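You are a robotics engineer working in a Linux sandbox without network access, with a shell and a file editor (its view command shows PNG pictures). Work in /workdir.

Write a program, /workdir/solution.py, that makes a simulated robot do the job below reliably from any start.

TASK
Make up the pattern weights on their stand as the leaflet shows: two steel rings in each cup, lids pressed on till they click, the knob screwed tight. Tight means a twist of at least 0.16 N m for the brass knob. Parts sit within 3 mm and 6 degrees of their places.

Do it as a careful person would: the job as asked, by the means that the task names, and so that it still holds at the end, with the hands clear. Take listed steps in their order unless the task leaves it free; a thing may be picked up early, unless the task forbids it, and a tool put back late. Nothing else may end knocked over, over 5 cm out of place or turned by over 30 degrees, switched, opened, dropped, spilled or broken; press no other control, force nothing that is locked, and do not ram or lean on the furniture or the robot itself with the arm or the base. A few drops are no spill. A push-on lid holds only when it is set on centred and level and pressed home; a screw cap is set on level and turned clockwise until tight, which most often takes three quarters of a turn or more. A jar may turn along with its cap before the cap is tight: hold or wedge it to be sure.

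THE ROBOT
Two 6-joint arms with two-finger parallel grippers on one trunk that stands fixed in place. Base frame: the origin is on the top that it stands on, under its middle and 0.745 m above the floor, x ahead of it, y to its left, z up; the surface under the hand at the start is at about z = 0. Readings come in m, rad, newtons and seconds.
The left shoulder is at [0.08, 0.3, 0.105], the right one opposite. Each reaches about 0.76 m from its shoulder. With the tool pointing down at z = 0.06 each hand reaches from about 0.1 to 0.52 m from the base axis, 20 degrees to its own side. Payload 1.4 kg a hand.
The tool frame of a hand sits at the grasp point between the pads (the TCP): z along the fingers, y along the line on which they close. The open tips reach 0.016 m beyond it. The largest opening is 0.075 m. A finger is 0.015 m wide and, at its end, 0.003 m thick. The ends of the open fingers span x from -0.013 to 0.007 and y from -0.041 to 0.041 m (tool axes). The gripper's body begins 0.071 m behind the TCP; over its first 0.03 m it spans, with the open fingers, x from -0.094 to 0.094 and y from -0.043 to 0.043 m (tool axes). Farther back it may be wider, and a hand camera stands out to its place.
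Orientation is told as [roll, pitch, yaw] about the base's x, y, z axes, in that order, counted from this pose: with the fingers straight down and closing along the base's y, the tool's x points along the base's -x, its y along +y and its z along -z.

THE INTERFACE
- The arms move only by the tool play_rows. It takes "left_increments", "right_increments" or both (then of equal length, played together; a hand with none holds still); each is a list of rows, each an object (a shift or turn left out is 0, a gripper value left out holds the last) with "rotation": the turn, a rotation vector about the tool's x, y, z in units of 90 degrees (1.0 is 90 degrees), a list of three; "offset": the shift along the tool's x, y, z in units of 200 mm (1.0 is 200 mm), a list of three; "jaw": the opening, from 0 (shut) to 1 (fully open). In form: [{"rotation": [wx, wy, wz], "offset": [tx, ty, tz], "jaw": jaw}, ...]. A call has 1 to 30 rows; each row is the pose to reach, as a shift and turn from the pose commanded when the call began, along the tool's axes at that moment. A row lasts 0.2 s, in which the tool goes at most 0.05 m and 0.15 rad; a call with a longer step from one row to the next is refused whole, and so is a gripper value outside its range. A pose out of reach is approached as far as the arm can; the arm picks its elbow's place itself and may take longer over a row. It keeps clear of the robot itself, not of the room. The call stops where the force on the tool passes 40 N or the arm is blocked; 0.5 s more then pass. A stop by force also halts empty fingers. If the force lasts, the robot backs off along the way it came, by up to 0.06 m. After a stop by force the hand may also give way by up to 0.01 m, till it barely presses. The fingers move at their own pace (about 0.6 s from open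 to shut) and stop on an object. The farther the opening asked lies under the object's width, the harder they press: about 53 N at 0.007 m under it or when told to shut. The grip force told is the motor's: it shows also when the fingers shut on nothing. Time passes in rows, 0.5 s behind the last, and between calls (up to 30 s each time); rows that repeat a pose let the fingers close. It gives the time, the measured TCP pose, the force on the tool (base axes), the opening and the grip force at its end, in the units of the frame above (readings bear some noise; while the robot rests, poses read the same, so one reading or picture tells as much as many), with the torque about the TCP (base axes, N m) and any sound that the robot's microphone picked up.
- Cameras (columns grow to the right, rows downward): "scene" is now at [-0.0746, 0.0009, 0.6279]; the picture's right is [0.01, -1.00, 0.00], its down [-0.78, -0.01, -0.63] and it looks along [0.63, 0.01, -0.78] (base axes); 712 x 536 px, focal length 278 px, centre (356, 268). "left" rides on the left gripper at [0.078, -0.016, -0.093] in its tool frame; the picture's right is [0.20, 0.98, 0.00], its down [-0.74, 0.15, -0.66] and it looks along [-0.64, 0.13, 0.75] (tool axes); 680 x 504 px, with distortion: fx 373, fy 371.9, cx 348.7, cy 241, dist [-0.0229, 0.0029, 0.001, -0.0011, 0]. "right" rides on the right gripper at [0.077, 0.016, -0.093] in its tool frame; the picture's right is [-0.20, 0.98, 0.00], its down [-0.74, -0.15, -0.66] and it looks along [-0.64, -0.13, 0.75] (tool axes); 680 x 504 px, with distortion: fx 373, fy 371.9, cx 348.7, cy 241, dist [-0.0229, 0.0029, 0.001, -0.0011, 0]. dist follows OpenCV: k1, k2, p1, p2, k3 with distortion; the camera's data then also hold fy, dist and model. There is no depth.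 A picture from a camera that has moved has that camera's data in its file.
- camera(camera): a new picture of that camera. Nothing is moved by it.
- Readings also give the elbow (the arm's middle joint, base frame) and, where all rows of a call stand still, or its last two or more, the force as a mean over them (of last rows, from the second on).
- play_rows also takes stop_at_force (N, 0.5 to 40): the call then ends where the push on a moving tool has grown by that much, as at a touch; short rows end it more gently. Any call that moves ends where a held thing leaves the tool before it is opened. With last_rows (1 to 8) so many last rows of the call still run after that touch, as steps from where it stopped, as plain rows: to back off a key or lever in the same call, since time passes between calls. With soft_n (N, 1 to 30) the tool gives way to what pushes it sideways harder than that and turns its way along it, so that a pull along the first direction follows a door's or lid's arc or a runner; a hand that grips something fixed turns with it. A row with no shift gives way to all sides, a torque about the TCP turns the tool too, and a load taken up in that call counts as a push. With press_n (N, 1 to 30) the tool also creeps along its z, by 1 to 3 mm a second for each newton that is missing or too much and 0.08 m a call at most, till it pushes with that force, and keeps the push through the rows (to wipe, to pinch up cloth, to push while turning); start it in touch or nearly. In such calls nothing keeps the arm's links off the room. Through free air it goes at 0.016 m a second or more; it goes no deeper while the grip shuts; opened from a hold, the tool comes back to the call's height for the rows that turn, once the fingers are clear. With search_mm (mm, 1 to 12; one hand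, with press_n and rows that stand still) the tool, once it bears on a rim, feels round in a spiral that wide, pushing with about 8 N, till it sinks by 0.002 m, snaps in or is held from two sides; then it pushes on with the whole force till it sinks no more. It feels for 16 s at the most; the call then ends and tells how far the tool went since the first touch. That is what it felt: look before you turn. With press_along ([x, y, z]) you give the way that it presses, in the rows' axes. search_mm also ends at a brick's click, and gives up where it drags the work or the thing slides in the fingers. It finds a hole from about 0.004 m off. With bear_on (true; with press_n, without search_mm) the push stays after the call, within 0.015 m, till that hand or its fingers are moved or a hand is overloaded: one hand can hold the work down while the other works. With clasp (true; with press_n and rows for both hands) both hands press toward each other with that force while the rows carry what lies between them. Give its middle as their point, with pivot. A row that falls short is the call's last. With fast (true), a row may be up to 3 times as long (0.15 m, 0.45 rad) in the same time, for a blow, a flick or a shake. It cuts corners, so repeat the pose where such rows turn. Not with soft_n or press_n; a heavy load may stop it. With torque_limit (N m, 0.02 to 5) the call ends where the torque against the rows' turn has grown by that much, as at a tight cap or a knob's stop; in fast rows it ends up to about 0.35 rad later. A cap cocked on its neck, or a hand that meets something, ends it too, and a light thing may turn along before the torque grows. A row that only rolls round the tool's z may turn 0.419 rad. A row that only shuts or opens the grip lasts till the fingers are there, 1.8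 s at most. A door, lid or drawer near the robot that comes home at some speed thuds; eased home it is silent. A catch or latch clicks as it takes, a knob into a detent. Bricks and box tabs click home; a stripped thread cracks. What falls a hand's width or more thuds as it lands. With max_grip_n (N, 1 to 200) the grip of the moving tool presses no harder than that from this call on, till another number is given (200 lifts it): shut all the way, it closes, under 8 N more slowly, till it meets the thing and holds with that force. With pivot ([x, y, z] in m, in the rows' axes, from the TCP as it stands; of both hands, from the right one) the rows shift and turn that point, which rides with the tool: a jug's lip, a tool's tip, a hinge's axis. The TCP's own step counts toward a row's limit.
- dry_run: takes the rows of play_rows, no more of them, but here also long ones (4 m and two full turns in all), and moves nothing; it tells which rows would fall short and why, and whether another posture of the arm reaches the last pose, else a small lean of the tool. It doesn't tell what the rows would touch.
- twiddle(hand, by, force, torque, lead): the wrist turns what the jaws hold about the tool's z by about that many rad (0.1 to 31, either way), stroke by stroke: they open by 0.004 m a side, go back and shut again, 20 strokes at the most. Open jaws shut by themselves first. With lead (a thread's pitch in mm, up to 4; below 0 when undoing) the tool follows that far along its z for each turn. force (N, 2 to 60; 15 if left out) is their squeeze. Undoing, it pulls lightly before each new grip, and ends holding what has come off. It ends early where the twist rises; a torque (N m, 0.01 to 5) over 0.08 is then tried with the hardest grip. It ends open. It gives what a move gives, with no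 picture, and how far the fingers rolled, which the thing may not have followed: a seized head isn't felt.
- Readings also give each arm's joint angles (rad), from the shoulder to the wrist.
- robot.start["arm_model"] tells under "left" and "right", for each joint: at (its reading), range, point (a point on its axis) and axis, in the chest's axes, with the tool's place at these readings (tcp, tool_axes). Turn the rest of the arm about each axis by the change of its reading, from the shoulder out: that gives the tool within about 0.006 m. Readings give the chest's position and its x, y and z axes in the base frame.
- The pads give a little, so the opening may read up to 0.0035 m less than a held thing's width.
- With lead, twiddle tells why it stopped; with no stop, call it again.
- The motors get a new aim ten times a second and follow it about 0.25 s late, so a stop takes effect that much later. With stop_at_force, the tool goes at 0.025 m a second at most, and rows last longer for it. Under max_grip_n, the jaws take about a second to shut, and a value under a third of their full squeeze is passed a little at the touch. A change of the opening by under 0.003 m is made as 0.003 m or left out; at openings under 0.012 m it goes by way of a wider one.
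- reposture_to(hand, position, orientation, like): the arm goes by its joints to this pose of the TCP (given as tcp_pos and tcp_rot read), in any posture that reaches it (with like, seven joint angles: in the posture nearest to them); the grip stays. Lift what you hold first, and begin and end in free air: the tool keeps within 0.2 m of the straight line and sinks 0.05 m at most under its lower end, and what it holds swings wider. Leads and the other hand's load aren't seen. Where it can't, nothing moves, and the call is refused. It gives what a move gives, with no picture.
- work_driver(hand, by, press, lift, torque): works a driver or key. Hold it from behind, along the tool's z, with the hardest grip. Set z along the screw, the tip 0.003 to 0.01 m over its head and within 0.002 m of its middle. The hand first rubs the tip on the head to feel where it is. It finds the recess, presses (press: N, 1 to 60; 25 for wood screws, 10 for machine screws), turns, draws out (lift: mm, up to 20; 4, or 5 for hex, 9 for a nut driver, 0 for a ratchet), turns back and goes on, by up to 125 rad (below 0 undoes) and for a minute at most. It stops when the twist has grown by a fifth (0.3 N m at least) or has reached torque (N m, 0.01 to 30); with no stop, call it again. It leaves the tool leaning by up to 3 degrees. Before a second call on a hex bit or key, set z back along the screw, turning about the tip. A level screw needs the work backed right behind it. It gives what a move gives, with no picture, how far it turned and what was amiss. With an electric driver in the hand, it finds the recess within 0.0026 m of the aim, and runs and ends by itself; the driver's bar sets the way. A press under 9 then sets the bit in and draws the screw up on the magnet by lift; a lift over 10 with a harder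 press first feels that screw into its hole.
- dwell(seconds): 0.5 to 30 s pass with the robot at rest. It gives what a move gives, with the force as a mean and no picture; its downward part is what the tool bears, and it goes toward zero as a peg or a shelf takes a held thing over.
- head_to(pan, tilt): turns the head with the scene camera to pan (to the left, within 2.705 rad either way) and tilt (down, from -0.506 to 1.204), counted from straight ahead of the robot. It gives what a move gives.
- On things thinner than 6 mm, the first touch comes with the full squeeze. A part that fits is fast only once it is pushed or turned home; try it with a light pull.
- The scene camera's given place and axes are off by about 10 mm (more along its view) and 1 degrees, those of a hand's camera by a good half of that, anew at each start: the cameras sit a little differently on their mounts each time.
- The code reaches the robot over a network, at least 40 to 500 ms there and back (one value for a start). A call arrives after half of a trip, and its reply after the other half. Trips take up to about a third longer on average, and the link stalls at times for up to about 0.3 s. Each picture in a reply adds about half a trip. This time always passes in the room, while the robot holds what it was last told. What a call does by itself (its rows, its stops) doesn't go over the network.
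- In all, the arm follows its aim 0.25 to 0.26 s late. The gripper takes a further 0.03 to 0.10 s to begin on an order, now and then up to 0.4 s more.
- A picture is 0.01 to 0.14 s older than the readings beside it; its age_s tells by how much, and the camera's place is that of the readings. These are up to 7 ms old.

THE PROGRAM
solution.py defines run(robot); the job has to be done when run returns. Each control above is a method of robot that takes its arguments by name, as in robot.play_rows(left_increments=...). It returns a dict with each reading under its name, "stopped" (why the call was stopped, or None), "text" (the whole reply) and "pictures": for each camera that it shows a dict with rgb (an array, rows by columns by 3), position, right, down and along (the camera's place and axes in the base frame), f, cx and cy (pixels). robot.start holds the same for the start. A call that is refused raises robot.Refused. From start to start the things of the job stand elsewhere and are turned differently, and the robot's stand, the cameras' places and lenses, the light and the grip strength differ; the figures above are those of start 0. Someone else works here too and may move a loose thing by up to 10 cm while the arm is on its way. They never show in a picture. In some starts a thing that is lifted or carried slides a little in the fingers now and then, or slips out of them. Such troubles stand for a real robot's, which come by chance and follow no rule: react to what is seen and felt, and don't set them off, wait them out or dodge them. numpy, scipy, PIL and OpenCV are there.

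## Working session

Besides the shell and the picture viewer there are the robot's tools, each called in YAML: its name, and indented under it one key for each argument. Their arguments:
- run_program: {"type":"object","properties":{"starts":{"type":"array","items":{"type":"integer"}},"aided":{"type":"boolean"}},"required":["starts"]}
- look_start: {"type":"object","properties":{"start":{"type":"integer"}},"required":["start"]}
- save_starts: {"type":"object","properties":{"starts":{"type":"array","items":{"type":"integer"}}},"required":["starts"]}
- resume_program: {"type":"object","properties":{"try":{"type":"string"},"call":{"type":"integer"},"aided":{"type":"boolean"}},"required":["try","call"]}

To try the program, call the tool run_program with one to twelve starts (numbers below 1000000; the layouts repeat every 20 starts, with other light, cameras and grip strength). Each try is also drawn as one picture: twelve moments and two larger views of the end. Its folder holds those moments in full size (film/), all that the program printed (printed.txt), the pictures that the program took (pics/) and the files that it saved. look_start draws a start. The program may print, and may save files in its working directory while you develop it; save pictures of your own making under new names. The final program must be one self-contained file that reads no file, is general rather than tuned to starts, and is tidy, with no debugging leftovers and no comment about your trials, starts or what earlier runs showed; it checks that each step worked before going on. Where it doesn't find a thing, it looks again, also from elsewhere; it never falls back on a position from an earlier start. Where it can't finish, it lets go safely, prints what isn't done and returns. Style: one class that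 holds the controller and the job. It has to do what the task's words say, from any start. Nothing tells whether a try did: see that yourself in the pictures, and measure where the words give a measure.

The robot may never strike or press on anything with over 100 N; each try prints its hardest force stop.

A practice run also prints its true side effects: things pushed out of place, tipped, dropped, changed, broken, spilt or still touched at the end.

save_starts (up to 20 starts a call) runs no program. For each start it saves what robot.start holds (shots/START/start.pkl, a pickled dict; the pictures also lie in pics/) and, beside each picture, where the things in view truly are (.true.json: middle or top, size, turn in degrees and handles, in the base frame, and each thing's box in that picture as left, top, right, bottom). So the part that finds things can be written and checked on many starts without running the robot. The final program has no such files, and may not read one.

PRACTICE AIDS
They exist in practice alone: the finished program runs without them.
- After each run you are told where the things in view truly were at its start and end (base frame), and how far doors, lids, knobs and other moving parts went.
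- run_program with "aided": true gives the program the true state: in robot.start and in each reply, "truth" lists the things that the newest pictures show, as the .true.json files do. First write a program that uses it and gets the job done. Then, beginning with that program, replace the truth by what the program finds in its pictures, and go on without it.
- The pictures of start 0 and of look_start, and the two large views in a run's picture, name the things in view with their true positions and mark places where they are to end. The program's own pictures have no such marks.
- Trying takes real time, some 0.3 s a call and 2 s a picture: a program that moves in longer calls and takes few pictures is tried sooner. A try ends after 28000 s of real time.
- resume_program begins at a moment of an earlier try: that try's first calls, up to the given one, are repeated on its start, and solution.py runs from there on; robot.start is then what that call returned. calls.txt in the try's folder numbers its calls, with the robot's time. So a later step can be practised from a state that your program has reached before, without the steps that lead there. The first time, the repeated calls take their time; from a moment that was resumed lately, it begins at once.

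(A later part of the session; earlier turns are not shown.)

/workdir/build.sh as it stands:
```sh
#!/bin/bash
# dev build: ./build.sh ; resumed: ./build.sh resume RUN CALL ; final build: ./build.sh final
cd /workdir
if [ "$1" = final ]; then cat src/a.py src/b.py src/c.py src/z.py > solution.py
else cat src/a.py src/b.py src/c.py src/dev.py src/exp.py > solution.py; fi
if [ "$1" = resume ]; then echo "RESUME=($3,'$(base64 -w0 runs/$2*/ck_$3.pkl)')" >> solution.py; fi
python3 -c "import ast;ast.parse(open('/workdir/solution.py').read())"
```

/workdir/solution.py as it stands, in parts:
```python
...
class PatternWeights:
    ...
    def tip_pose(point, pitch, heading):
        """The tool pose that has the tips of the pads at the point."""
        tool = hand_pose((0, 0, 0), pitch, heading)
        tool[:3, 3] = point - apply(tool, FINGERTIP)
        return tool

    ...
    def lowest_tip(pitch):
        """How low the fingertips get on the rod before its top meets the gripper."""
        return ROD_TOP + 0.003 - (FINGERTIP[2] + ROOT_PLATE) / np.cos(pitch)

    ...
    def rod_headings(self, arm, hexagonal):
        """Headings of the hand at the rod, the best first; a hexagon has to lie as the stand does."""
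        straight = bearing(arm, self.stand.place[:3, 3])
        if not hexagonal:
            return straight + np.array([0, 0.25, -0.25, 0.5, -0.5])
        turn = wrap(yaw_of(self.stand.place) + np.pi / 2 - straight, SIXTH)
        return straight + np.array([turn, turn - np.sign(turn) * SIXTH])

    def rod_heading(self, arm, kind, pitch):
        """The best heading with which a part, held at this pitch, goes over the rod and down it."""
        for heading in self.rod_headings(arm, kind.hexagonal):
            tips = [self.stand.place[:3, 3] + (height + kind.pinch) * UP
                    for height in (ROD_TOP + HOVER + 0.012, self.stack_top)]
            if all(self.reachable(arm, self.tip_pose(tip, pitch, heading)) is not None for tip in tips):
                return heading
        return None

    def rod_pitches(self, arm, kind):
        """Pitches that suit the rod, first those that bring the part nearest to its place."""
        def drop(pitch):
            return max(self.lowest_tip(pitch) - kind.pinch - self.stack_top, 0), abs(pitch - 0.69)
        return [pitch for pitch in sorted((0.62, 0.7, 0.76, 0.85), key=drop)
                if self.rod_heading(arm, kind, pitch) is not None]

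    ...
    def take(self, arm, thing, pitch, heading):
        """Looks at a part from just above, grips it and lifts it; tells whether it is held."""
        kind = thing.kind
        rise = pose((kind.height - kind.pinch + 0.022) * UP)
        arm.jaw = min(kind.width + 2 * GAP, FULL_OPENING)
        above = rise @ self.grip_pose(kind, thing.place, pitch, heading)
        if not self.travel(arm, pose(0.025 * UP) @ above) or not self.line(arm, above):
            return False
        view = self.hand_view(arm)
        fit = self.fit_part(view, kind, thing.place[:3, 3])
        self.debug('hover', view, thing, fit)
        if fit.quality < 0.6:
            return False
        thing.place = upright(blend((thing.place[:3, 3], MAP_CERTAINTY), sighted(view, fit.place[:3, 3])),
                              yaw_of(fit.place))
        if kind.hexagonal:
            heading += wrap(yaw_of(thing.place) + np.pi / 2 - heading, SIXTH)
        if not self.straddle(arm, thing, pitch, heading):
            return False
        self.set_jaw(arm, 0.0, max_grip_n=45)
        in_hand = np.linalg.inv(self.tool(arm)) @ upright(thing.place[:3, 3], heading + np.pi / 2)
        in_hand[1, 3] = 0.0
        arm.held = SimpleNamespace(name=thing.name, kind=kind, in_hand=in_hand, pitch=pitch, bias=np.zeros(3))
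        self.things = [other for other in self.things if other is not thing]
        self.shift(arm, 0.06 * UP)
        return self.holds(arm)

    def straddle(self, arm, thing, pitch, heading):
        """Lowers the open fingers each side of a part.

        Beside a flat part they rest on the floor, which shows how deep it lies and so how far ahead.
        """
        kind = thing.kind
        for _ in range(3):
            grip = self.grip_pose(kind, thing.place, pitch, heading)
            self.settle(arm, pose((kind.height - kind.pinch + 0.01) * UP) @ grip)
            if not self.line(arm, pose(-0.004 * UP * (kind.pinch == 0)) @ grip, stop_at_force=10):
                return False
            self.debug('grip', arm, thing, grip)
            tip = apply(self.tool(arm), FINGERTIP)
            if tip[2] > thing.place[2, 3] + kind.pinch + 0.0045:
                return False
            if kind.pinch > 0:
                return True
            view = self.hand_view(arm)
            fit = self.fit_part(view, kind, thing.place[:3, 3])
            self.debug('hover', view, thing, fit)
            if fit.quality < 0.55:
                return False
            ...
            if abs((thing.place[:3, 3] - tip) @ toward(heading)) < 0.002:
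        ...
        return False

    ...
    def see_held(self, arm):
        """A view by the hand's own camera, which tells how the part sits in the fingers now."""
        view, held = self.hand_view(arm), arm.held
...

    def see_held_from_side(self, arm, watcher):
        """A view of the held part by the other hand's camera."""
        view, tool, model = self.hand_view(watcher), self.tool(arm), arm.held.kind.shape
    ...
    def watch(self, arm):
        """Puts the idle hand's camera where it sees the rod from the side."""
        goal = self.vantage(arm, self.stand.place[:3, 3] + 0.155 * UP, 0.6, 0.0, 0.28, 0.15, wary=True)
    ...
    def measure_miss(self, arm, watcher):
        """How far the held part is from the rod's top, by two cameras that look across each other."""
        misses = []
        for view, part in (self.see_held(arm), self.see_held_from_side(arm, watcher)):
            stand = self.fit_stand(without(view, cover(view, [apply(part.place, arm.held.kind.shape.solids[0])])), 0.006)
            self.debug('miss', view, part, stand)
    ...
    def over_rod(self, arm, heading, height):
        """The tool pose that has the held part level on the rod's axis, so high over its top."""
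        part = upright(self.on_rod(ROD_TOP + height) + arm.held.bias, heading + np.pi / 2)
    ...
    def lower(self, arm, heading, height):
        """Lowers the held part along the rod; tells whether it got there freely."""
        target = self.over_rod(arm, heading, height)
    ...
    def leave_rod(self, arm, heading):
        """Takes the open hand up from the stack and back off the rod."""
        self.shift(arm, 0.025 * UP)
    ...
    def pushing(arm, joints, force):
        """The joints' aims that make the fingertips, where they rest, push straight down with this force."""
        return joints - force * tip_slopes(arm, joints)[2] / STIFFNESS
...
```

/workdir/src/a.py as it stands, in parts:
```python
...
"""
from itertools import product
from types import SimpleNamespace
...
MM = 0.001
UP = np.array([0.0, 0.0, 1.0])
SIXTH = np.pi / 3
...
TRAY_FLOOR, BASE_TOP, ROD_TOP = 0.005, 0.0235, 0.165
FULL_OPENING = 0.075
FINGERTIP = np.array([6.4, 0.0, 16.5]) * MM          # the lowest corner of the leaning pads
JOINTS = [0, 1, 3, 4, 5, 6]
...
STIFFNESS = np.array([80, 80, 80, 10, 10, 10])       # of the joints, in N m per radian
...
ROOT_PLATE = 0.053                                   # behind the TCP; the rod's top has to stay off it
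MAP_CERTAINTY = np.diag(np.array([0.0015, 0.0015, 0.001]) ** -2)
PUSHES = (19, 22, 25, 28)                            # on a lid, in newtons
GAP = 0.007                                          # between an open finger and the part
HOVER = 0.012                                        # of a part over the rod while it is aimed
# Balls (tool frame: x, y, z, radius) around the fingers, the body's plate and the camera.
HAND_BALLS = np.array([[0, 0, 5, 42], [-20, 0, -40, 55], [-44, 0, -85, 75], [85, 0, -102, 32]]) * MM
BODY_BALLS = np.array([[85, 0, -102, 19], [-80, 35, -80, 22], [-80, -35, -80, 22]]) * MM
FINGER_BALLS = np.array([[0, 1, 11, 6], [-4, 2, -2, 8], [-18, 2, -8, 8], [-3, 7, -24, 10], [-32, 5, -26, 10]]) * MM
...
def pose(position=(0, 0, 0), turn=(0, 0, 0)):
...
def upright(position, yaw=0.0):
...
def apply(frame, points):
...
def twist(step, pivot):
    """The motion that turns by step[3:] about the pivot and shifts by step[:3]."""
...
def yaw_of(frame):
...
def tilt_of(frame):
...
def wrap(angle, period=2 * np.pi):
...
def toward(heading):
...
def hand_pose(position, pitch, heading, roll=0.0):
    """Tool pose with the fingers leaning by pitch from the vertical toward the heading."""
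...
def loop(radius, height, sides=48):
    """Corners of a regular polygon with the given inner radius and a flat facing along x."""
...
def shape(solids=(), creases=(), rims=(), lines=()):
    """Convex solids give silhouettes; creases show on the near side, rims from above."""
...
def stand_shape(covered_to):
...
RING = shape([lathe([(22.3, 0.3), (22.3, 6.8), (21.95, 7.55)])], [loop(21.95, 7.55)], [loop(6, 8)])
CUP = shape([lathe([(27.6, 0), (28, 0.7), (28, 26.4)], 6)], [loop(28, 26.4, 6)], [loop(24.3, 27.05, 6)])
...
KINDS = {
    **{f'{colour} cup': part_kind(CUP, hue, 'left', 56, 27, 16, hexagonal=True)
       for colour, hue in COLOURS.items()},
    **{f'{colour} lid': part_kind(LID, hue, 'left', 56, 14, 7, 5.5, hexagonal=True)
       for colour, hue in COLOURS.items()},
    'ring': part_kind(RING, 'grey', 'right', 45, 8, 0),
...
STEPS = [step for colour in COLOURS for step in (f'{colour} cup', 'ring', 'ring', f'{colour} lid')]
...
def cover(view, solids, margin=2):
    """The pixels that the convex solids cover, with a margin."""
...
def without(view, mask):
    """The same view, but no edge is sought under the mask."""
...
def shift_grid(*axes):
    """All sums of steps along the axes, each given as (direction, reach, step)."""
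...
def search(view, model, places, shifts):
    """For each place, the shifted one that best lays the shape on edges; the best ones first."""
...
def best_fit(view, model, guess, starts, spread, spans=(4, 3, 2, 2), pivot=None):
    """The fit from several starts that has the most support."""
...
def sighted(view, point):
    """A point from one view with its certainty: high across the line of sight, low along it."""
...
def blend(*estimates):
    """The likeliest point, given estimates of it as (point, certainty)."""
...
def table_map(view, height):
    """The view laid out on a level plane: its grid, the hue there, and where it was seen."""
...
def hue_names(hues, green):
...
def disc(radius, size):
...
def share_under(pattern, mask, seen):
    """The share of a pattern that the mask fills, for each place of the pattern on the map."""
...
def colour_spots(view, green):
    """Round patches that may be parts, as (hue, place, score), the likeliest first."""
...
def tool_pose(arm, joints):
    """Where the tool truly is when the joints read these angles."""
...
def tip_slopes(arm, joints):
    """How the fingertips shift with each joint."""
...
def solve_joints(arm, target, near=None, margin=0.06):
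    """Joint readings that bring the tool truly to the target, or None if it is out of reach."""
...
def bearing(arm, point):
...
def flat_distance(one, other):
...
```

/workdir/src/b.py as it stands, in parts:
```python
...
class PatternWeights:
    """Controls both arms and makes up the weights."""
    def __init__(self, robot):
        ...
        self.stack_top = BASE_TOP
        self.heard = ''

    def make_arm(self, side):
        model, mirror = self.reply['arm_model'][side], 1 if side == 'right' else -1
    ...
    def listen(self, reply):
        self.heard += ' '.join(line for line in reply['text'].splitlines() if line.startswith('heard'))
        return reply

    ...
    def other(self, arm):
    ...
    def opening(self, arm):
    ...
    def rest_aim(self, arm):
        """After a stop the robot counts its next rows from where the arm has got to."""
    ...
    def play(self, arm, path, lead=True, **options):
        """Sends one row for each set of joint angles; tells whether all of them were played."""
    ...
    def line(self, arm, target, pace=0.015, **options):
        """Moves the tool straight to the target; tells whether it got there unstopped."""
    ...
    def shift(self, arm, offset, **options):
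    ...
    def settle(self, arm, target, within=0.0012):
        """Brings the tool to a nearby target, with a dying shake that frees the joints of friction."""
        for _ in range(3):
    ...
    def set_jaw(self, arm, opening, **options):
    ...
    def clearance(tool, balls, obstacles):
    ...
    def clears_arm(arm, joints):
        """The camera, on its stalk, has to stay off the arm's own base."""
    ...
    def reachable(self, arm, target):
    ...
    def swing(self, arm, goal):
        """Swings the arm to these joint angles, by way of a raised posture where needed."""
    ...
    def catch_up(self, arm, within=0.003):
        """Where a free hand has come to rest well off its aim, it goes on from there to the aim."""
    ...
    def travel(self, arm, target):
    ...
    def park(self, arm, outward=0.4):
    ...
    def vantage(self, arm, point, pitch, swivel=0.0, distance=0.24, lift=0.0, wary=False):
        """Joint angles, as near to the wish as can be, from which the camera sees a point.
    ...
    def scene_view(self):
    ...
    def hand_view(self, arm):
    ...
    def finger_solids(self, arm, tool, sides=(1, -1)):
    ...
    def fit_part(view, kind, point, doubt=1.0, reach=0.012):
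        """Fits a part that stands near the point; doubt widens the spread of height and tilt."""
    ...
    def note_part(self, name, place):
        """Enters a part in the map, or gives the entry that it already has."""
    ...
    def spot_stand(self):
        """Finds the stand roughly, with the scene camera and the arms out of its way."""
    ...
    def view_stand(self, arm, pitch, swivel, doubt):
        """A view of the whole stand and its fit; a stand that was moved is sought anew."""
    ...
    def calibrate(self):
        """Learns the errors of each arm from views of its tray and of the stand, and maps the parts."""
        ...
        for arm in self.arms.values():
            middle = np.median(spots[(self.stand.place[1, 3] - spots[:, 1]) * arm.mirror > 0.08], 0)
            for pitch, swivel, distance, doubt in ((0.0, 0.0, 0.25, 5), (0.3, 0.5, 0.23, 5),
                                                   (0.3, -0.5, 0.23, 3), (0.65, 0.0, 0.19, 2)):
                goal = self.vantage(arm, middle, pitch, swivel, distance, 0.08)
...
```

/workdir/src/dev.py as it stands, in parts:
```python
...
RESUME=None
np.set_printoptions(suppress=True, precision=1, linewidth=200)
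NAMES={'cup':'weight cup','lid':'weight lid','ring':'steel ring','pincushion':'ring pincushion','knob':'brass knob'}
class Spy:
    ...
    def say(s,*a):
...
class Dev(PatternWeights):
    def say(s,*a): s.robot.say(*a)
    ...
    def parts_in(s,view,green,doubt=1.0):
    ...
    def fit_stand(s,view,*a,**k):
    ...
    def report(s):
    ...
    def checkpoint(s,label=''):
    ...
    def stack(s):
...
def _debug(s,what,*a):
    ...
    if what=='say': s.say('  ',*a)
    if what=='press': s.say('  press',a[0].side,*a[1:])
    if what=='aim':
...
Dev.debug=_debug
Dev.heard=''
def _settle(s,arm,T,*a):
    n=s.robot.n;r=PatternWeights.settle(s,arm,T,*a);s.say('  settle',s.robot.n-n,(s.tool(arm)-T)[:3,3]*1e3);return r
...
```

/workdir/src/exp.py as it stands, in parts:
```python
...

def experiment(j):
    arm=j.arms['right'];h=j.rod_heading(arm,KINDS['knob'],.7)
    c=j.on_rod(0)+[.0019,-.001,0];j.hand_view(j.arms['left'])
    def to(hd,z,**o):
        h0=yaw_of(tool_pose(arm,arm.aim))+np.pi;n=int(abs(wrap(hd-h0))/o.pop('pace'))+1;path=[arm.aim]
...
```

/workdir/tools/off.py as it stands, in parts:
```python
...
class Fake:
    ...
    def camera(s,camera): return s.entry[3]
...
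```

```bash
cd /workdir && cp -r src src_bak_1 && cat > src/c.py <<'E'

    # ------------------------------------------------------------ finding things again

    def look_around(self, arm, point):
        """Maps the parts near a point from two sides, which also tells how high they lie."""
        seen = []
        for swivel in (0.5, -0.5):
            goal = self.vantage(arm, point, 0.3, swivel, 0.23, 0.08)
            if goal is not None and self.swing(arm, goal):
                view = self.hand_view(arm)
                seen += [(name, sighted(view, fit.place[:3, 3]), yaw_of(fit.place))
                         for name, fit in self.parts_in(view, self.greens[arm.side], 3)]
        for name, (centre, _), yaw in seen:
            if flat_distance(centre, self.on_rod(0)) > 0.03:
                rays = [ray for other, ray, _ in seen if other == name and flat_distance(ray[0], centre) < 0.02]
                place = upright(blend(*rays, (TRAY_FLOOR / 2 * UP, np.outer(UP, UP) / 0.004 ** 2)), yaw)
                self.things = [thing for thing in self.things if flat_distance(thing.place[:3, 3], centre) > 0.025]
                self.note_part(name, place).place = place
        self.park(arm)

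    def seek(self, name, last_seen):
        """Looks for a part that the map lacks: where its colour shows, and where it was last."""
        known = sum(thing.name == name for thing in self.things)
        for arm in self.arms.values():
            self.park(arm, 0.9)
        mapped = np.array([thing.place[:3, 3] for thing in self.things] + [self.on_rod(0)])
        spots = [point for hue, point, _ in colour_spots(self.scene_view(), self.greens['scene'])
                 if hue == KINDS[name].hue and flat_distance(mapped, point).min() > 0.035]
        spots = sorted(spots, key=lambda point: flat_distance(point, last_seen))
        around = [last_seen + 0.09 * toward(angle) for angle in np.arange(4) * np.pi / 2]
        self.debug('say', 'seek', name, last_seen * 1e3, np.array(spots) * 1e3)
        for point in spots[:1] + [last_seen] + spots[1:5] + around + self.trays:
            self.look_around(self.arms['left' if point[1] > self.on_rod(0)[1] else 'right'], point * [1, 1, 0])
            if sum(thing.name == name for thing in self.things) > known:
                return

    def seek_stand(self, arm):
        """Finds the stand anew, with the camera of an empty hand."""
        self.spot_stand()
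        for swivel in (0.4, -0.4):
            fit = self.view_stand(arm, 0.45, swivel, 1)[1]
            self.stand.place = upright([*fit.place[:2, 3], 0], yaw_of(fit.place))

    # ------------------------------------------------------------ taking a part

    @staticmethod
    def tip_pose(point, pitch, heading):
        """The tool pose that has the tips of the pads at the point."""
        tool = hand_pose((0, 0, 0), pitch, heading)
        tool[:3, 3] = point - apply(tool, FINGERTIP)
        return tool

    def grip_pose(self, kind, place, pitch, heading):
        return self.tip_pose(place[:3, 3] + kind.pinch * UP, pitch, heading)

    @staticmethod
    def lowest_tip(pitch):
        """How low the fingertips get on the rod before its top meets the gripper."""
        return ROD_TOP + 0.003 - (FINGERTIP[2] + ROOT_PLATE) / np.cos(pitch)

    def on_rod(self, height):
        return self.stand.place[:3, 3] + height * UP

    def rod_headings(self, arm, hexagonal):
        """Headings of the hand at the rod, the best first; a hexagon has to lie as the stand does."""
        straight = bearing(arm, self.on_rod(0))
        if not hexagonal:
            return straight + np.array([0, 0.25, -0.25, 0.5, -0.5])
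        turn = wrap(yaw_of(self.stand.place) + self.cup_turn + np.pi / 2 - straight, SIXTH)
        return straight + np.array([turn, turn - np.sign(turn) * SIXTH])

    def rod_heading(self, arm, kind, pitch):
        """The best heading with which a part, held at this pitch, goes over the rod and down it."""
        for heading in self.rod_headings(arm, kind.hexagonal):
            tips = [self.on_rod(height + kind.pinch) for height in (ROD_TOP + 2 * HOVER, self.stack_top)]
            if all(self.reachable(arm, self.tip_pose(tip, pitch, heading)) is not None for tip in tips):
                return heading
        return None

    def rod_pitches(self, arm, kind):
        """Pitches that suit the rod, first those that bring the part nearest to its place."""
        def drop(pitch):
            return max(self.lowest_tip(pitch) - kind.pinch - self.stack_top, 0), abs(pitch - 0.69)
        return [pitch for pitch in sorted((0.62, 0.7, 0.76, 0.85), key=drop)
                if self.rod_heading(arm, kind, pitch) is not None]

    def plan_grip(self, arm, thing, pitches):
        """The best grip that keeps fingers and camera off the other things, or None."""
        kind, straight = thing.kind, bearing(arm, thing.place[:3, 3])
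        if kind.hexagonal:
            turns = wrap(yaw_of(thing.place) + np.pi / 2 - straight, SIXTH) + SIXTH * np.arange(-2, 3)
        else:
            turns = np.arange(-1.6, 1.7, 0.16)
        obstacles, plans = self.obstacles(skip=thing), []
        half = [0, kind.width / 2 + GAP, 0, 0]
        fingers = np.vstack([(FINGER_BALLS + half) * [1, side, 1, 1] for side in (1, -1)])
        for (rank, pitch), heading in product(enumerate(pitches), straight + turns):
            tool = self.grip_pose(kind, thing.place, pitch, heading)
            gap = min(self.clearance(tool, fingers, obstacles[1:]), self.clearance(tool, BODY_BALLS, obstacles))
            failures = sum(flat_distance(point, thing.place[:3, 3]) < 0.03 and abs(wrap(heading - tried)) < 0.4
                           for point, tried in self.failed_grips)
            if gap > 0.002:
                cost = 0.3 * rank + abs(heading - straight) + 150 * max(0.007 - gap, 0) + 2 * failures
                plans.append(SimpleNamespace(cost=cost, arm=arm, thing=thing, pitch=pitch, heading=heading, tool=tool))
        for plan in sorted(plans, key=lambda plan: plan.cost):
            if all(self.reachable(arm, pose(rise * UP) @ plan.tool) is not None for rise in (0, 0.06)):
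                return plan
        return None

    def plan_fetch(self, things, for_rod):
        """The best grip on one of the things: one that suits the rod, or else any."""
        kind = things[0].kind
        for arm in (self.arms[kind.side], self.other(self.arms[kind.side])):
            pitches = self.rod_pitches(arm, kind) if for_rod else (0.45, 0.25, 0.0)
            plans = [plan for plan in (self.plan_grip(arm, thing, pitches) for thing in things) if plan]
            if plans:
                return min(plans, key=lambda plan: plan.cost + 5 * plan.thing.place[0, 3])
        return None

    def take(self, arm, thing, pitch, heading):
        """Looks at a part from just above, grips it and lifts it; tells whether it is held."""
        kind = thing.kind
        arm.jaw = min(kind.width + 2 * GAP, FULL_OPENING)
        above = pose((kind.height - kind.pinch + 0.022) * UP) @ self.grip_pose(kind, thing.place, pitch, heading)
        if not self.travel(arm, pose(0.025 * UP) @ above) or not self.line(arm, above):
            return False
        view = self.hand_view(arm)
        fit = self.fit_part(view, kind, thing.place[:3, 3])
        self.debug('hover', view, thing, fit)
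        if fit.quality < 0.58:
            return False
        thing.place = upright(blend((thing.place[:3, 3], MAP_CERTAINTY), sighted(view, fit.place[:3, 3])),
                              yaw_of(fit.place))
        if kind.hexagonal:
            heading += wrap(yaw_of(thing.place) + np.pi / 2 - heading, SIXTH)
        if not self.straddle(arm, thing, pitch, heading):
            return False
        self.set_jaw(arm, 0.0, max_grip_n=FIRM_GRIP)
        in_hand = np.linalg.inv(self.tool(arm)) @ upright(thing.place[:3, 3], heading + np.pi / 2)
        in_hand[1, 3] = 0.0
        arm.held = SimpleNamespace(name=thing.name, kind=kind, in_hand=in_hand, pitch=pitch, bias=np.zeros(3))
        return self.holds(arm) and self.shift(arm, 0.06 * UP) and self.holds(arm)

    def straddle(self, arm, thing, pitch, heading):
        """Lowers the open fingers each side of a part.

        Beside a flat part they rest on the floor, which shows how deep it lies and so how far ahead.
        """
        kind = thing.kind
        for _ in range(3):
            grip = self.grip_pose(kind, thing.place, pitch, heading)
            self.settle(arm, pose((kind.height - kind.pinch + 0.01) * UP) @ grip)
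            for depth in (0.004, 0.008) if kind.pinch == 0 else (0.0,):
                self.line(arm, pose(-depth * UP) @ grip, stop_at_force=10)
                self.debug('grip', arm, thing, grip)
                tip = apply(self.tool(arm), FINGERTIP)
                too_high = tip[2] - thing.place[2, 3] - kind.pinch
                if too_high + depth > 0.0015:
                    break
            if kind.pinch > 0 or too_high > 0.0055:
                return too_high < 0.004
            view = self.hand_view(arm)
            fit = self.fit_part(view, kind, thing.place[:3, 3])
            self.debug('hover', view, thing, fit)
            if fit.quality < 0.55:
                return False
            thing.place = upright(blend(sighted(view, fit.place[:3, 3]), (tip, np.outer(UP, UP) / 0.0003 ** 2)))
            self.debug('say', 'ahead', (thing.place[:3, 3] - tip) @ upright(UP, heading)[:3, :3] * 1e3)
            if abs((thing.place[:3, 3] - tip) @ toward(heading)) < 0.0022:
                return True
            self.shift(arm, 0.01 * UP)
        return False

    def holds(self, arm):
        return abs(self.opening(arm) - arm.held.kind.width) < 0.005

    def release(self, arm):
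        self.set_jaw(arm, arm.held.kind.width + 2 * GAP)
        arm.held = None

    def put_down(self, arm):
        """Sets the held part down on a free spot, from where a grip for the rod can be had."""
        held = arm.held
        self.park(arm, 0.9)
        grid, hues, seen = table_map(self.scene_view(), 0.0)
        free = share_under(disc(0.06, 61), hue_names(hues, self.greens['scene']) == 'green', seen & (grid[..., 0] > 0.15))
        spots = grid[::5, ::5][free[::5, ::5] > 0.97]
        spots = sorted(spots, key=lambda spot: abs(flat_distance(spot, arm.points[0]) - 0.33)
                       + 0.3 * flat_distance(spot, self.on_rod(0)))
        obstacles = self.obstacles()[1:]
        for spot in spots:
            place = upright(spot, bearing(arm, spot) + np.pi / 2)
            tool = place @ np.linalg.inv(held.in_hand)
            if (self.clearance(tool, HAND_BALLS, obstacles) > 0.02 and self.reachable(arm, tool) is not None
                    and self.plan_fetch([SimpleNamespace(kind=held.kind, place=place)], True)):
                self.travel(arm, pose(0.04 * UP) @ tool)
                self.line(arm, pose(-0.004 * UP) @ tool, stop_at_force=8)
                place = self.tool(arm) @ held.in_hand
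                self.note_part(held.name, place).place[2, 3] = place[2, 3]
                self.release(arm)
                self.shift(arm, 0.05 * UP)
                return
        raise RuntimeError(f'there is no free spot for the {held.name}')

    def fetch(self, name):
        """Gets a part into a hand so that it can go onto the rod, and gives that hand."""
        for _ in range(7):
            things = [thing for thing in self.things if thing.name == name]
            if not things:
                self.seek(name, self.trays[KINDS[name].side == 'right'])
                continue
            direct = self.plan_fetch(things, True)
            plan = direct or self.plan_fetch(things, False)
            if plan is None:
                break
            arm, thing = plan.arm, plan.thing
            self.debug('say', 'fetch', name, arm.side, thing.place[:3, 3] * 1e3, plan.pitch, round(np.degrees(plan.heading)))
            if flat_distance(thing.place[:3, 3], self.other(arm).points[0]) < 0.45:
                self.park(self.other(arm), 0.9)
            else:
                self.watch(self.other(arm))
            taken = self.take(arm, thing, plan.pitch, plan.heading)
            self.things = [other for other in self.things if other is not thing]
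            if taken and direct:
                return arm
            if taken:
                self.put_down(arm)
                continue
            self.debug('say', 'TAKE FAILED', self.opening(arm))
            self.failed_grips.append((thing.place[:3, 3], plan.heading))
            if arm.held:
                self.release(arm)
            self.shift(arm, 0.05 * UP)
            self.seek(name, thing.place[:3, 3])
        raise RuntimeError(f'the {name} could not be found or gripped')

    # ------------------------------------------------------------ threading

    def see_held(self, arm):
        """A view by the hand's own camera, which tells how the part sits in the fingers now."""
        view, held = self.hand_view(arm), arm.held
        guess, tip = view.tool @ held.in_hand, apply(view.tool, FINGERTIP)
        across, forward, up = guess[:3, :3].T
        tipped = [twist(np.r_[0, 0, 0, across * angle], tip) @ guess for angle in np.linspace(-0.4, 0.4, 11)]
        shifts = shift_grid((up, 0.007, 0.0005), (across, 0.001, 0.0005))
        starts = [start for depth in np.linspace(-0.006, 0.006, 5)
                  for start in search(view, held.kind.shape, pose(depth * forward) @ tipped, shifts)[:2]]
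        fit = best_fit(view, held.kind.shape, guess, starts, [0.001, 0.003, 0.005, 0.2, 0.01, 0.01], (3, 2, 2))
        if fit.quality > 0.6:
            place = fit.place.copy()
            place[:3, 3] = blend((guess[:3, 3], MAP_CERTAINTY / 2), sighted(view, place[:3, 3]))
            held.in_hand = np.linalg.inv(view.tool) @ place
        return view, fit

    def see_held_from_side(self, arm):
        """A view of the held part by the other hand's camera."""
        view, tool, model = self.hand_view(self.other(arm)), self.tool(arm), arm.held.kind.shape
        near_side = np.sign(apply(np.linalg.inv(tool), view.camera[:3, 3])[1])
        view = without(view, cover(view, self.finger_solids(arm, tool, [near_side]), 3))
        guess = tool @ arm.held.in_hand
        shifts = shift_grid(*((axis, 0.006, 0.0005) for axis in view.camera[:3, :2].T))
        return view, best_fit(view, model, guess, search(view, model, [guess], shifts),
                              [0.003] * 3 + [0.01] * 3, (3, 2, 2))

    def watch(self, arm):
        """Puts the idle hand's camera where it sees the rod from the side."""
        goal = self.vantage(arm, self.on_rod(0.155), 0.6, 0.0, 0.28, 0.15, wary=True)
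        arm.jaw = FULL_OPENING
        if goal is None:
            self.park(arm)
        elif np.abs(goal - arm.aim).max() > 0.01:
            self.swing(arm, goal)

    def measure_miss(self, arm):
        """How far the held part is from the rod's top, by two cameras that look across each other.

        It is None where neither of them sees both the part and the stand.
        """
        misses = []
        for view, part in (self.see_held(arm), self.see_held_from_side(arm)):
            place = part.place if part.quality > 0.6 else self.tool(arm) @ arm.held.in_hand
            stand = self.fit_stand(without(view, cover(view, [apply(place, arm.held.kind.shape.solids[0])])), 0.006)
            self.debug('miss', view, part, stand)
            if part.quality > 0.6 and stand.quality > 0.6:
                point, certainty = sighted(view, part.place[:3, 3])
                misses.append((point - apply(stand.place, ROD_TOP * UP), certainty))
        expected = apply(self.tool(arm), arm.held.in_hand[:3, 3]) - self.on_rod(ROD_TOP) - arm.held.bias
        return blend((expected, MAP_CERTAINTY / 4), *misses) if misses else None

    def over_rod(self, arm, heading, height):
        """The tool pose that has the held part level on the rod's axis, so high over its top."""
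        part = upright(self.on_rod(ROD_TOP + height) + arm.held.bias, heading + np.pi / 2)
        return part @ np.linalg.inv(arm.held.in_hand)

    def aim(self, arm):
        """Brings the held part just over the rod and centres it; gives the hand's heading, or None."""
        heading = self.rod_heading(arm, arm.held.kind, arm.held.pitch)
        self.watch(self.other(arm))
        if heading is None or not self.travel(arm, self.over_rod(arm, heading, 2 * HOVER)):
            return None
        self.settle(arm, self.over_rod(arm, heading, HOVER), 0.003)
        for _ in range(4):
            miss = self.measure_miss(arm) if self.holds(arm) else None
            if miss is None:
                return None
            part = self.tool(arm) @ arm.held.in_hand
            arm.held.bias = part[:3, 3] - miss - self.on_rod(ROD_TOP)
            self.debug('aim', arm, miss, part)
            if flat_distance(miss, 0) > 0.001 or tilt_of(part) > 0.04:
                if not self.settle(arm, self.over_rod(arm, heading, HOVER), 0.001):
                    return None
            if flat_distance(miss, 0) < 0.0035 and tilt_of(part) < 0.12:
                return heading
        return None

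    def held_height(self, arm):
        """How high the held part's underside is over the rod's top."""
        return apply(self.tool(arm), arm.held.in_hand[:3, 3])[2] - arm.held.bias[2] - ROD_TOP

    def lower(self, arm, heading, height):
        """Lowers the held part along the rod; tells whether it got there freely."""
        target = self.over_rod(arm, heading, height)
        ok = self.line(arm, target, 0.008, stop_at_force=10)
        self.debug('lower', arm, ok, target)
        return ok and self.held_height(arm) - height < 0.005

    def slide_on(self, arm, heading):
        """Lowers the held part over the rod, to its place or as near as the hand gets, and lets go."""
        in_hand, kind = arm.held.in_hand, arm.held.kind
        lowest = max((in_hand[2, 3] + ROOT_PLATE) / in_hand[2, 2] + 0.004,
                     self.stack_top - kind.sinks + 0.002 - ROD_TOP)
        for height in (-0.009, -0.022, lowest):
            if not self.lower(arm, heading, height):
                if self.held_height(arm) > -0.016:
                    return False
                break
        self.release(arm)
        self.leave_rod(arm, heading)
        return True

    def leave_rod(self, arm, heading):
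        """Takes the open hand up from the stack and back off the rod."""
        self.shift(arm, 0.025 * UP)
        self.shift(arm, 0.02 * UP - 0.07 * toward(heading))

    def mount(self, name, put_on):
        """Fetches a part and puts it onto the rod, anew where it is lost or misses; gives the hand."""
        arm = self.fetch(name)
        for attempt in range(8):
            heading = self.aim(arm)
            if heading is not None and put_on(arm, heading):
                return arm
            self.debug('say', 'MOUNT FAILED', heading, self.opening(arm), self.stack())
            where = apply(self.tool(arm), FINGERTIP)
            if flat_distance(where, self.on_rod(0)) < 0.02 and where[2] < ROD_TOP + 2 * HOVER:
                self.shift(arm, (ROD_TOP + 2 * HOVER - where[2]) * UP)
            if not self.holds(arm):
                self.release(arm)
                if flat_distance(where, self.on_rod(0)) < 0.01 and name != 'knob' and self.inspect(arm, name):
                    return arm
                self.seek(name, where)
                arm = self.fetch(name)
            elif attempt % 2:
                self.put_down(arm)
                arm = self.fetch(name)
            elif heading is None:
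                self.seek_stand(self.other(arm))
        raise RuntimeError(f'the {name} would not go onto the rod')

    # ------------------------------------------------------------ checking the stack

    def seat_height(self, name):
        """Where the underside of the next part belongs."""
        if name == 'ring':
            return self.stack_top - CUP_DEPTH + self.done[-1:].count('ring') * KINDS['ring'].height
        return self.stack_top - KINDS[name].sinks

    def fit_on_rod(self, view, model, height, hexagonal):
        yaws = yaw_of(self.stand.place) + (np.arange(8) * SIXTH / 8 if hexagonal else np.zeros(1))
        starts = search(view, model, [upright(self.on_rod(height), yaw) for yaw in yaws],
                        shift_grid((UP, 0.008, 0.001), (view.camera[:3, 0], 0.003, 0.001)))
        fit = best_fit(view, model, None, starts[:3], [0.0007, 0.0007, 0.003, 0.02, 0.02, 0.1])
        self.debug('inspect', None, view, fit, height)
        return fit

    def inspect(self, arm, name):
        """How far the topmost part lies above its place and is turned from it; None if it is not seen."""
        kind, height = KINDS[name], self.seat_height(name)
        arm.jaw = FULL_OPENING
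        for swivel in (0.0, 0.5, -0.5):
            goal = self.vantage(arm, self.on_rod(height + 0.015), 0.4, swivel, 0.22, -0.08)
            if goal is None or not self.swing(arm, goal):
                continue
            view, model, level = self.hand_view(arm), kind.shape, height
            view = without(view, cover(view, [apply(self.stand.place, rod)
                                              for rod in stand_shape(height + kind.height).solids[1:]], 3))
            if name == 'ring':
                cup = self.fit_on_rod(view, CUP, self.stack_top - CUP_HEIGHT, True)
                if cup.quality < 0.6:
                    continue
                level += cup.place[2, 3] + CUP_HEIGHT - self.stack_top
                model = shape(rims=RING.creases + RING.rims)
                view = without(view, ~cover(view, [apply(cup.place, loop(23.5, CUP_HEIGHT / MM, 6))], 0))
            fit = self.fit_on_rod(view, model, level, kind.hexagonal)
            if fit.quality > (0.7 if kind.hexagonal else 0.5) and (name != 'ring' or fit.place[2, 3] > level - 0.0045):
                return SimpleNamespace(rise=fit.place[2, 3] - level,
                                       turn=wrap(yaw_of(fit.place) - yaw_of(self.stand.place), SIXTH))
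        return None

    def clasp(self, arms, height, pitches):
        """Comes in from the side and grips the stack by two flats; gives hand and heading, or None."""
        obstacles = self.obstacles()
        headings = wrap(yaw_of(self.stand.place) + np.pi / 2, SIXTH) + SIXTH * np.arange(-2, 3)
        for arm, pitch in product(arms, pitches):
            for heading in sorted(headings[np.abs(headings) < 1.75] * arm.mirror, reverse=True):
                heading *= arm.mirror
                grip = self.tip_pose(self.on_rod(height) + 0.003 * toward(heading), pitch, heading)
                entry = pose(0.02 * UP - 0.07 * toward(heading)) @ grip
                if (self.lowest_tip(pitch) > height - 0.005 or self.clearance(grip, BODY_BALLS, obstacles) < 0.001
                        or self.reachable(arm, grip) is None or self.reachable(arm, entry) is None):
                    continue
                arm.jaw = FULL_OPENING
                self.debug('say', 'clasp', arm.side, pitch, np.degrees(heading))
                if self.travel(arm, entry) and self.line(arm, grip, stop_at_force=10) and self.settle(arm, grip, 0.002):
                    self.set_jaw(arm, 0.0, max_grip_n=30)
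                    return arm, heading
                self.unclasp(arm, heading)
                return None
        return None

    def unclasp(self, arm, heading):
        self.set_jaw(arm, FULL_OPENING)
        self.shift(arm, 0.02 * UP - 0.08 * toward(heading))

    def square(self, rim):
        """Turns a cup, and the lid that lies on it, into line by gripping their flats."""
        for arm in self.arms.values():
            self.park(arm)
        hold = self.clasp(self.arms.values(), rim - 0.006, (0.7, 0.85, 1.0, 1.1))
        if hold:
            self.unclasp(*hold)
            self.park(hold[0])

    # ------------------------------------------------------------ pressing a lid on

    @staticmethod
    def pushing(arm, joints, force):
        """The joints' aims that make the fingertips, where they rest, push straight down with this force."""
        return joints - force * tip_slopes(arm, joints)[2] / STIFFNESS

    def plan_press(self, height):
        """The arm, pitch and heading that can push hardest on the stack at this height."""
        plans = []
        for arm, pitch in product(self.arms.values(), (0.6, 0.75, 0.92)):
            for heading in self.rod_headings(arm, False):
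                joints = self.reachable(arm, self.tip_pose(self.on_rod(height), pitch, heading))
                entry = self.on_rod(height + 0.03) - 0.07 * toward(heading)
                if (joints is None or self.lowest_tip(pitch) > height - 0.004
                        or self.reachable(arm, self.tip_pose(entry, pitch, heading)) is None):
                    continue
                aims = [self.pushing(arm, joints, force) for force in PUSHES]
                possible = sum(self.clears_arm(arm, aim) and aim[3] < arm.limits[3, 1] - 0.03 for aim in aims)
                plans.append((possible, -pitch, -len(plans), arm, heading))
        if not plans:
            raise RuntimeError('no hand reaches the lid to press it')
        possible, pitch, _, arm, heading = max(plans)
        return arm, -pitch, heading, PUSHES[:max(possible, 1)]

    def press(self, height, opening):
        """Pushes on the stack, with a fingertip each side of the rod, ever harder until a lid clicks."""
        arm, pitch, heading, forces = self.plan_press(height)
        self.debug('press', arm, pitch, heading, forces)
        self.watch(self.other(arm))
        above = self.tip_pose(self.on_rod(height + 0.012), pitch, heading)
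        arm.jaw = opening
        if self.travel(arm, pose(0.018 * UP - 0.07 * toward(heading)) @ above) and self.line(arm, above):
            self.settle(arm, above, 0.002)
            self.shift(arm, -0.015 * UP, pace=0.005)
            touch = self.joints(arm)
            for force in forces:
                ramp = np.linspace(0, force, int(force / 2) + 1)
                pulse = [self.pushing(arm, touch, push) for push in np.r_[ramp[1:], ramp[::-1]]]
                if self.open_lids == 0 or not self.play(arm, pulse):
                    break
        self.leave_rod(arm, heading)
        return self.open_lids == 0

    # ------------------------------------------------------------ screwing the knob on

    def heading_now(self, arm):
        return wrap(yaw_of(self.tool(arm)) + np.pi)

    def circle(self, arm, grip_at, heading, pace, **options):
        """Sets the jaws and turns the hand about the rod to this heading; tells whether it got there."""
        start, path = wrap(yaw_of(tool_pose(arm, arm.aim)) + np.pi), [arm.aim]
        for between in np.linspace(start, heading, int(abs(heading - start) / pace) + 2)[1:]:
            path.append(solve_joints(arm, grip_at(between), path[-1], 0.0))
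            if path[-1] is None:
                return False
        return self.play(arm, path + path[-1:], **options)

    def stroke_range(self, arm, grip_at, steadying=None):
        """The lowest and highest heading of a stroke, clear of a hand that steadies the stack."""
        headings = [heading for heading in bearing(arm, self.on_rod(0)) + np.arange(-0.9, 1.0, 0.05)
                    if abs(heading) < 1.9 and self.reachable(arm, grip_at(heading)) is not None
                    and (steadying is None or abs(heading - steadying) > np.pi / 2)]
        return (headings[0], headings[-1]) if len(headings) > 4 else None

    def start_knob(self, arm, heading):
        """Sets the knob onto the stud, turns it until its thread takes, and tries it with a light pull."""
        pressed = partial(self.over_rod, arm, height=-0.010)
        low, high = self.stroke_range(arm, pressed) or (heading, heading)
        self.lower(arm, heading, -0.008)
        self.park(self.other(arm))
        self.debug('knob', arm, 'set')
        if self.held_height(arm) > -0.002:
            self.circle(arm, pressed, min(heading + 0.4, high), 0.04)
            self.debug('knob', arm, 'back')
        self.circle(arm, pressed, max(heading - 0.7, low), 0.04)
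        self.debug('knob', arm, 'turned')
        self.knob_turned, before = heading - self.heading_now(arm), self.held_height(arm)
        self.stud = apply(self.tool(arm), arm.held.in_hand[:3, 3]) * [1, 1, 0] + (KNOB_PINCH + arm.held.bias[2]) * UP
        self.rest_aim(arm)
        self.shift(arm, 0.008 * UP)
        self.debug('knob', arm, 'pulled')
        if not self.holds(arm) or before > -0.001 or self.held_height(arm) > before + 0.003:
            return False
        self.shift(arm, -0.008 * UP)
        self.release(arm)
        return True

    def wind_back(self, arm, grip_at, heading):
        """Opens the fingers, takes the hand round to the start of a stroke, and tells them to shut."""
        arm.jaw = KINDS['knob'].width + 0.012
        if self.circle(arm, grip_at, heading, 0.125):
            self.catch_up(arm, 0.002)
        else:
            self.settle(arm, grip_at(self.heading_now(arm) - 0.05), 0.002)
        arm.jaw = 0.0
        return self.heading_now(arm)

    def run_knob_down(self, arm, grip_at):
        """Spins the knob down its thread with a grip so light that it slips where the knob seats."""
        low, high = self.stroke_range(arm, grip_at)
        for _ in range(60):
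            start = self.wind_back(arm, grip_at, high)
            whole = self.circle(arm, grip_at, max(low, start - (FREE_RUN - self.knob_turned)), 0.11, max_grip_n=14)
            self.debug('knob', arm, 'stroke')
            self.knob_turned += start - self.heading_now(arm)
            if self.reply['stopped'] or self.knob_turned > FREE_RUN - 0.2:
                return
            if not whole:
                low = self.heading_now(arm) + 0.1

    def twist_on(self, arm):
        return self.reply[f'{arm.side}_torque'][2]

    def tighten_knob(self, arm, grip_at, low, high):
        """Turns the knob in ever shorter steps until the twist, less the arm's own friction, is ample."""
        high = self.wind_back(arm, grip_at, high)
        arm.jaw, idle = KINDS['knob'].width + 0.012, []
        for heading in np.linspace(high, low, 9)[1:]:
            if not self.circle(arm, grip_at, heading, 0.05):
                low = self.heading_now(arm) + 0.1
                break
            idle.append(self.twist_on(arm))
        friction, twists, turned, strained = max(np.median(idle or [0]), 0.04), [0.0] * 3, 0.0, 0.0
        self.debug('say', 'friction', np.array(idle) * 100)
        while turned < 4 * np.pi:
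            heading = self.wind_back(arm, grip_at, high)
            self.set_jaw(arm, 0.0, max_grip_n=200)
            if abs(self.opening(arm) - KINDS['knob'].width) > 0.005 or heading < low + 0.1:
                return False
            while heading > low + 0.01:
                step = min(np.clip(0.8 * (TIGHT - max(twists[-2:])), 0.03, 0.2), heading - low)
                heading, turned = heading - step, turned + step
                if not self.circle(arm, grip_at, heading, 0.05):
                    break
                twists.append(self.twist_on(arm) - friction)
                self.debug('knob', arm, 'tighten')
                strained += step * (np.median(twists[-3:]) > 0.7 * TIGHT)
                if np.median(twists[-3:]) > TIGHT or strained > 0.6:
                    return True
        return False

    def screw_knob(self):
        """Screws the knob tight; the other hand keeps the weights from turning along as it seats."""
        arm = self.mount('knob', self.start_knob)
        self.checkpoint('knob started')
        grips = [partial(self.tip_pose, self.stud, pitch) for pitch in (0.7, 0.85)]
        grip_at = next((grip for grip in grips if np.ptp(self.stroke_range(arm, grip) or 0) > 1.1), grips[-1])
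        if not self.stroke_range(arm, grip_at):
            raise RuntimeError('the hand has no room to turn the knob')
        self.run_knob_down(arm, grip_at)
        self.checkpoint('knob run down')
        low, high = self.stroke_range(arm, grip_at)
        self.wind_back(arm, grip_at, high if arm.side == 'right' else low)
        hold = self.clasp([self.other(arm)], self.stack_top - KINDS['pincushion'].height - 0.022, (1.4, 1.3))
        stroke = hold and self.stroke_range(arm, grip_at, hold[1])
        if hold and not stroke:
            self.unclasp(*hold)
        tight = self.tighten_knob(arm, grip_at, *(stroke or (low, high)))
        self.set_jaw(arm, KINDS['knob'].width + 2 * GAP)
        self.leave_rod(arm, self.heading_now(arm))
        self.park(arm)
        if stroke:
            self.unclasp(*hold)
        if not tight:
            raise RuntimeError('the knob did not come tight')
        if self.open_lids and not self.press(self.stack_top, 0.036):
            raise RuntimeError('a lid sprang open under the knob')

    # ------------------------------------------------------------ the job

    def add_part(self, name):
        """Puts the next part in its place on the stack, and presses it home if it is a lid."""
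        kind = KINDS[name]
        arm = self.mount(name, self.slide_on)
        for attempt in range(4):
            error = self.inspect(arm, name)
            if error is None:
                raise RuntimeError(f'the {name} is not to be seen in its place')
            if kind.hexagonal and attempt < 3 and (error.rise > 0.004 or abs(error.turn) > 0.06 + 0.015 * attempt):
                self.square(self.stack_top + CUP_HEIGHT * name.endswith('cup'))
            elif name.endswith('lid'):
                self.open_lids = 1
                if self.press(self.seat_height(name) + kind.height, 0.03):
                    break
                self.square(self.stack_top)
            else:
                break
        else:
            raise RuntimeError(f'the {name} did not click home')
        self.cup_turn = error.turn if name.endswith('cup') else self.cup_turn * (name == 'ring')
        self.stack_top = max(self.stack_top, self.seat_height(name) + kind.height)

    def clear_away(self):
        """Lets go of whatever a hand still has, on the table, and raises both hands."""
        for arm in self.arms.values():
            tip = apply(self.tool(arm), FINGERTIP)
            if self.stand and flat_distance(tip, self.on_rod(0)) < 0.02 and tip[2] < ROD_TOP + HOVER:
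                if arm.held:
                    self.release(arm)
                self.set_jaw(arm, FULL_OPENING)
                self.leave_rod(arm, self.heading_now(arm))
            if arm.held and self.holds(arm):
                self.put_down(arm)
            self.park(arm)

    def do_job(self):
        try:
            self.calibrate()
            for name in STEPS[len(self.done):]:
                if name == 'knob':
                    self.screw_knob()
                else:
                    self.add_part(name)
                self.done.append(name)
                self.checkpoint(name)
        except (RuntimeError, self.robot.Refused) as trouble:
            print(f'Not done: {", ".join(STEPS[len(self.done):])} ({trouble}).')
        try:
            self.clear_away()
        except (RuntimeError, self.robot.Refused) as trouble:
            print(f'The hands could not be cleared ({trouble}).')
E
cat > src/z.py <<'E'


def run(robot):
    PatternWeights(robot).do_job()
E
python3 - <<'E'
p='src/a.py';s=open(p).read()
s=s.replace("from itertools import product","from functools import partial\nfrom itertools import product")
s=s.replace("FULL_OPENING = 0.075\n","CUP_HEIGHT, CUP_DEPTH = 0.027, 0.0232\nFULL_OPENING = 0.075\n")
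s=s.replace("# Balls (tool","""FIRM_GRIP = 45                                       # in newtons
KNOB_PINCH = 0.1605                                  # height of the fingertips that turn the knob
FREE_RUN = 10 * np.pi                                # of the knob, to just short of the pincushion
TIGHT = 0.33                                         # in N m: the twist asked for and the stack's drag
# Balls (tool""")
open(p,'w').write(s)
p='src/b.py';s=open(p).read()
s=s.replace("""        self.heard = ''

""","""        self.trays = []
        self.failed_grips = []
        self.done = []
        self.cup_turn = 0.0
        self.open_lids = 0
        self.stud = None
        self.knob_turned = 0.0

""")
s=s.replace("""        self.heard += ' '.join(line for line in reply['text'].splitlines() if line.startswith('heard'))
        return reply""","""        \"\"\"Counts the lids that are heard to click home or to spring open.\"\"\"
        heard = ' '.join(line for line in reply['text'].splitlines() if line.startswith('heard'))
        self.open_lids = max(self.open_lids + heard.count('pop') - heard.count('snap') - heard.count('click'), 0)
        return reply""")
s=s.replace("""> 0.08], 0)
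""","""> 0.08], 0)
            self.trays.append(middle)
""")
open(p,'w').write(s)
p='src/dev.py';s=open(p).read()
s=s.replace("    if what=='press':","""    if what=='knob':
        arm,tag=a;T=s.tool(arm);s.say('  ',tag,'h %.1f'%np.degrees(s.heading_now(arm)),'tip',(apply(T,FINGERTIP)-s.on_rod(0))*1e3,'hh %.1f'%(s.held_height(arm)*1e3) if arm.held else '','Tz',s.reply[arm.side+'_torque'][2],'o',s.opening(arm),' '.join('%s%d:%d'%(t[0][0],t[3],t[4]) for t in s.stack() if t[0] not in('ring','lid')))
    if what=='press':""")
s=s.replace("Dev.heard=''\n","""Dev.trays=[np.array([.3,.3,0]),np.array([.3,-.3,0])];Dev.failed_grips=[];Dev.cup_turn=0.;Dev.open_lids=0
def _calibrate(s):
    if s.stand: return
    PatternWeights.calibrate(s);s.report();s.checkpoint('calibrated')
Dev.calibrate=_calibrate
""")
open(p,'w').write(s)
open('src/exp.py','w').write('''def experiment(j):
    if RESUME and not hasattr(j,'done'): j.done=STEPS[:-1]
    j.do_job()
''')
E
./build.sh resume 023 426; python3 -m pyflakes solution.py 2>/dev/null | head
```

```text
(no output)
```

resume_program:
  try: "023_start17"
  call: 426
  aided: true

```text
start 17: the program ran to its end; ended at 1687 s after 131 calls; force stops 0; side effects: none; picture: runs/032_start17/film.png
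truly, at the start (base frame, m): weight stand middle [0.338, 0.038, 0.083], turned -100.0 degrees; weight cup middle [0.267, 0.246, 0.018], turned -81.0 degrees; steel ring middle [0.271, -0.152, 0.009], turned -97.0 degrees; steel ring middle [0.366, -0.164, 0.009], turned -97.0 degrees; steel ring middle [0.263, -0.224, 0.009], turned -97.0 degrees; steel ring middle [0.357, -0.235, 0.009], turned -97.0 degrees; weight cup middle [0.252, 0.337, 0.018], turned -81.0 degrees; steel ring middle [0.254, -0.295, 0.009], turned -97.0 degrees; steel ring middle [0.348, -0.307, 0.009], turned -97.0 degrees; ring pincushion middle [0.34, -0.375, 0.018], turned -97.0 degrees; weight lid middle [0.35, 0.353, 0.012], turned -81.0 degrees; weight lid middle [0.366, 0.262, 0.012], turned -81.0 degrees; weight lid middle [0.335, 0.444, 0.012], turned -81.0 degrees; brass knob middle [0.246, -0.364, 0.015], turned -97.0 degrees; cup tray middle [0.301, 0.345, 0.007], turned -81.0 degrees; ring tray middle [0.308, -0.263, 0.007], turned -97.0 degrees
truly, at the end (base frame, m): weight stand middle [0.259, 0.035, 0.083], turned -78.0 degrees; weight cup middle [0.259, 0.035, 0.037], turned 150.0 degrees; weight cup middle [0.258, 0.035, 0.072], turned 149.0 degrees; weight cup middle [0.259, 0.035, 0.107], turned 146.0 degrees; ring pincushion middle [0.258, 0.034, 0.142], turned -62.0 degrees; weight lid middle [0.259, 0.035, 0.051], turned -150.0 degrees; weight lid middle [0.258, 0.035, 0.087], turned -153.0 degrees; weight lid middle [0.259, 0.035, 0.123], turned -154.0 degrees; brass knob middle [0.259, 0.035, 0.165], turned 21.0 degrees; ring tray middle [0.309, -0.263, 0.007], turned -97.0 degrees; cup tray middle [0.301, 0.345, 0.007], turned -81.0 degrees; pattern weight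 set leaflet middle [0.566, 0.048, 0.133], turned -86.0 degrees
```

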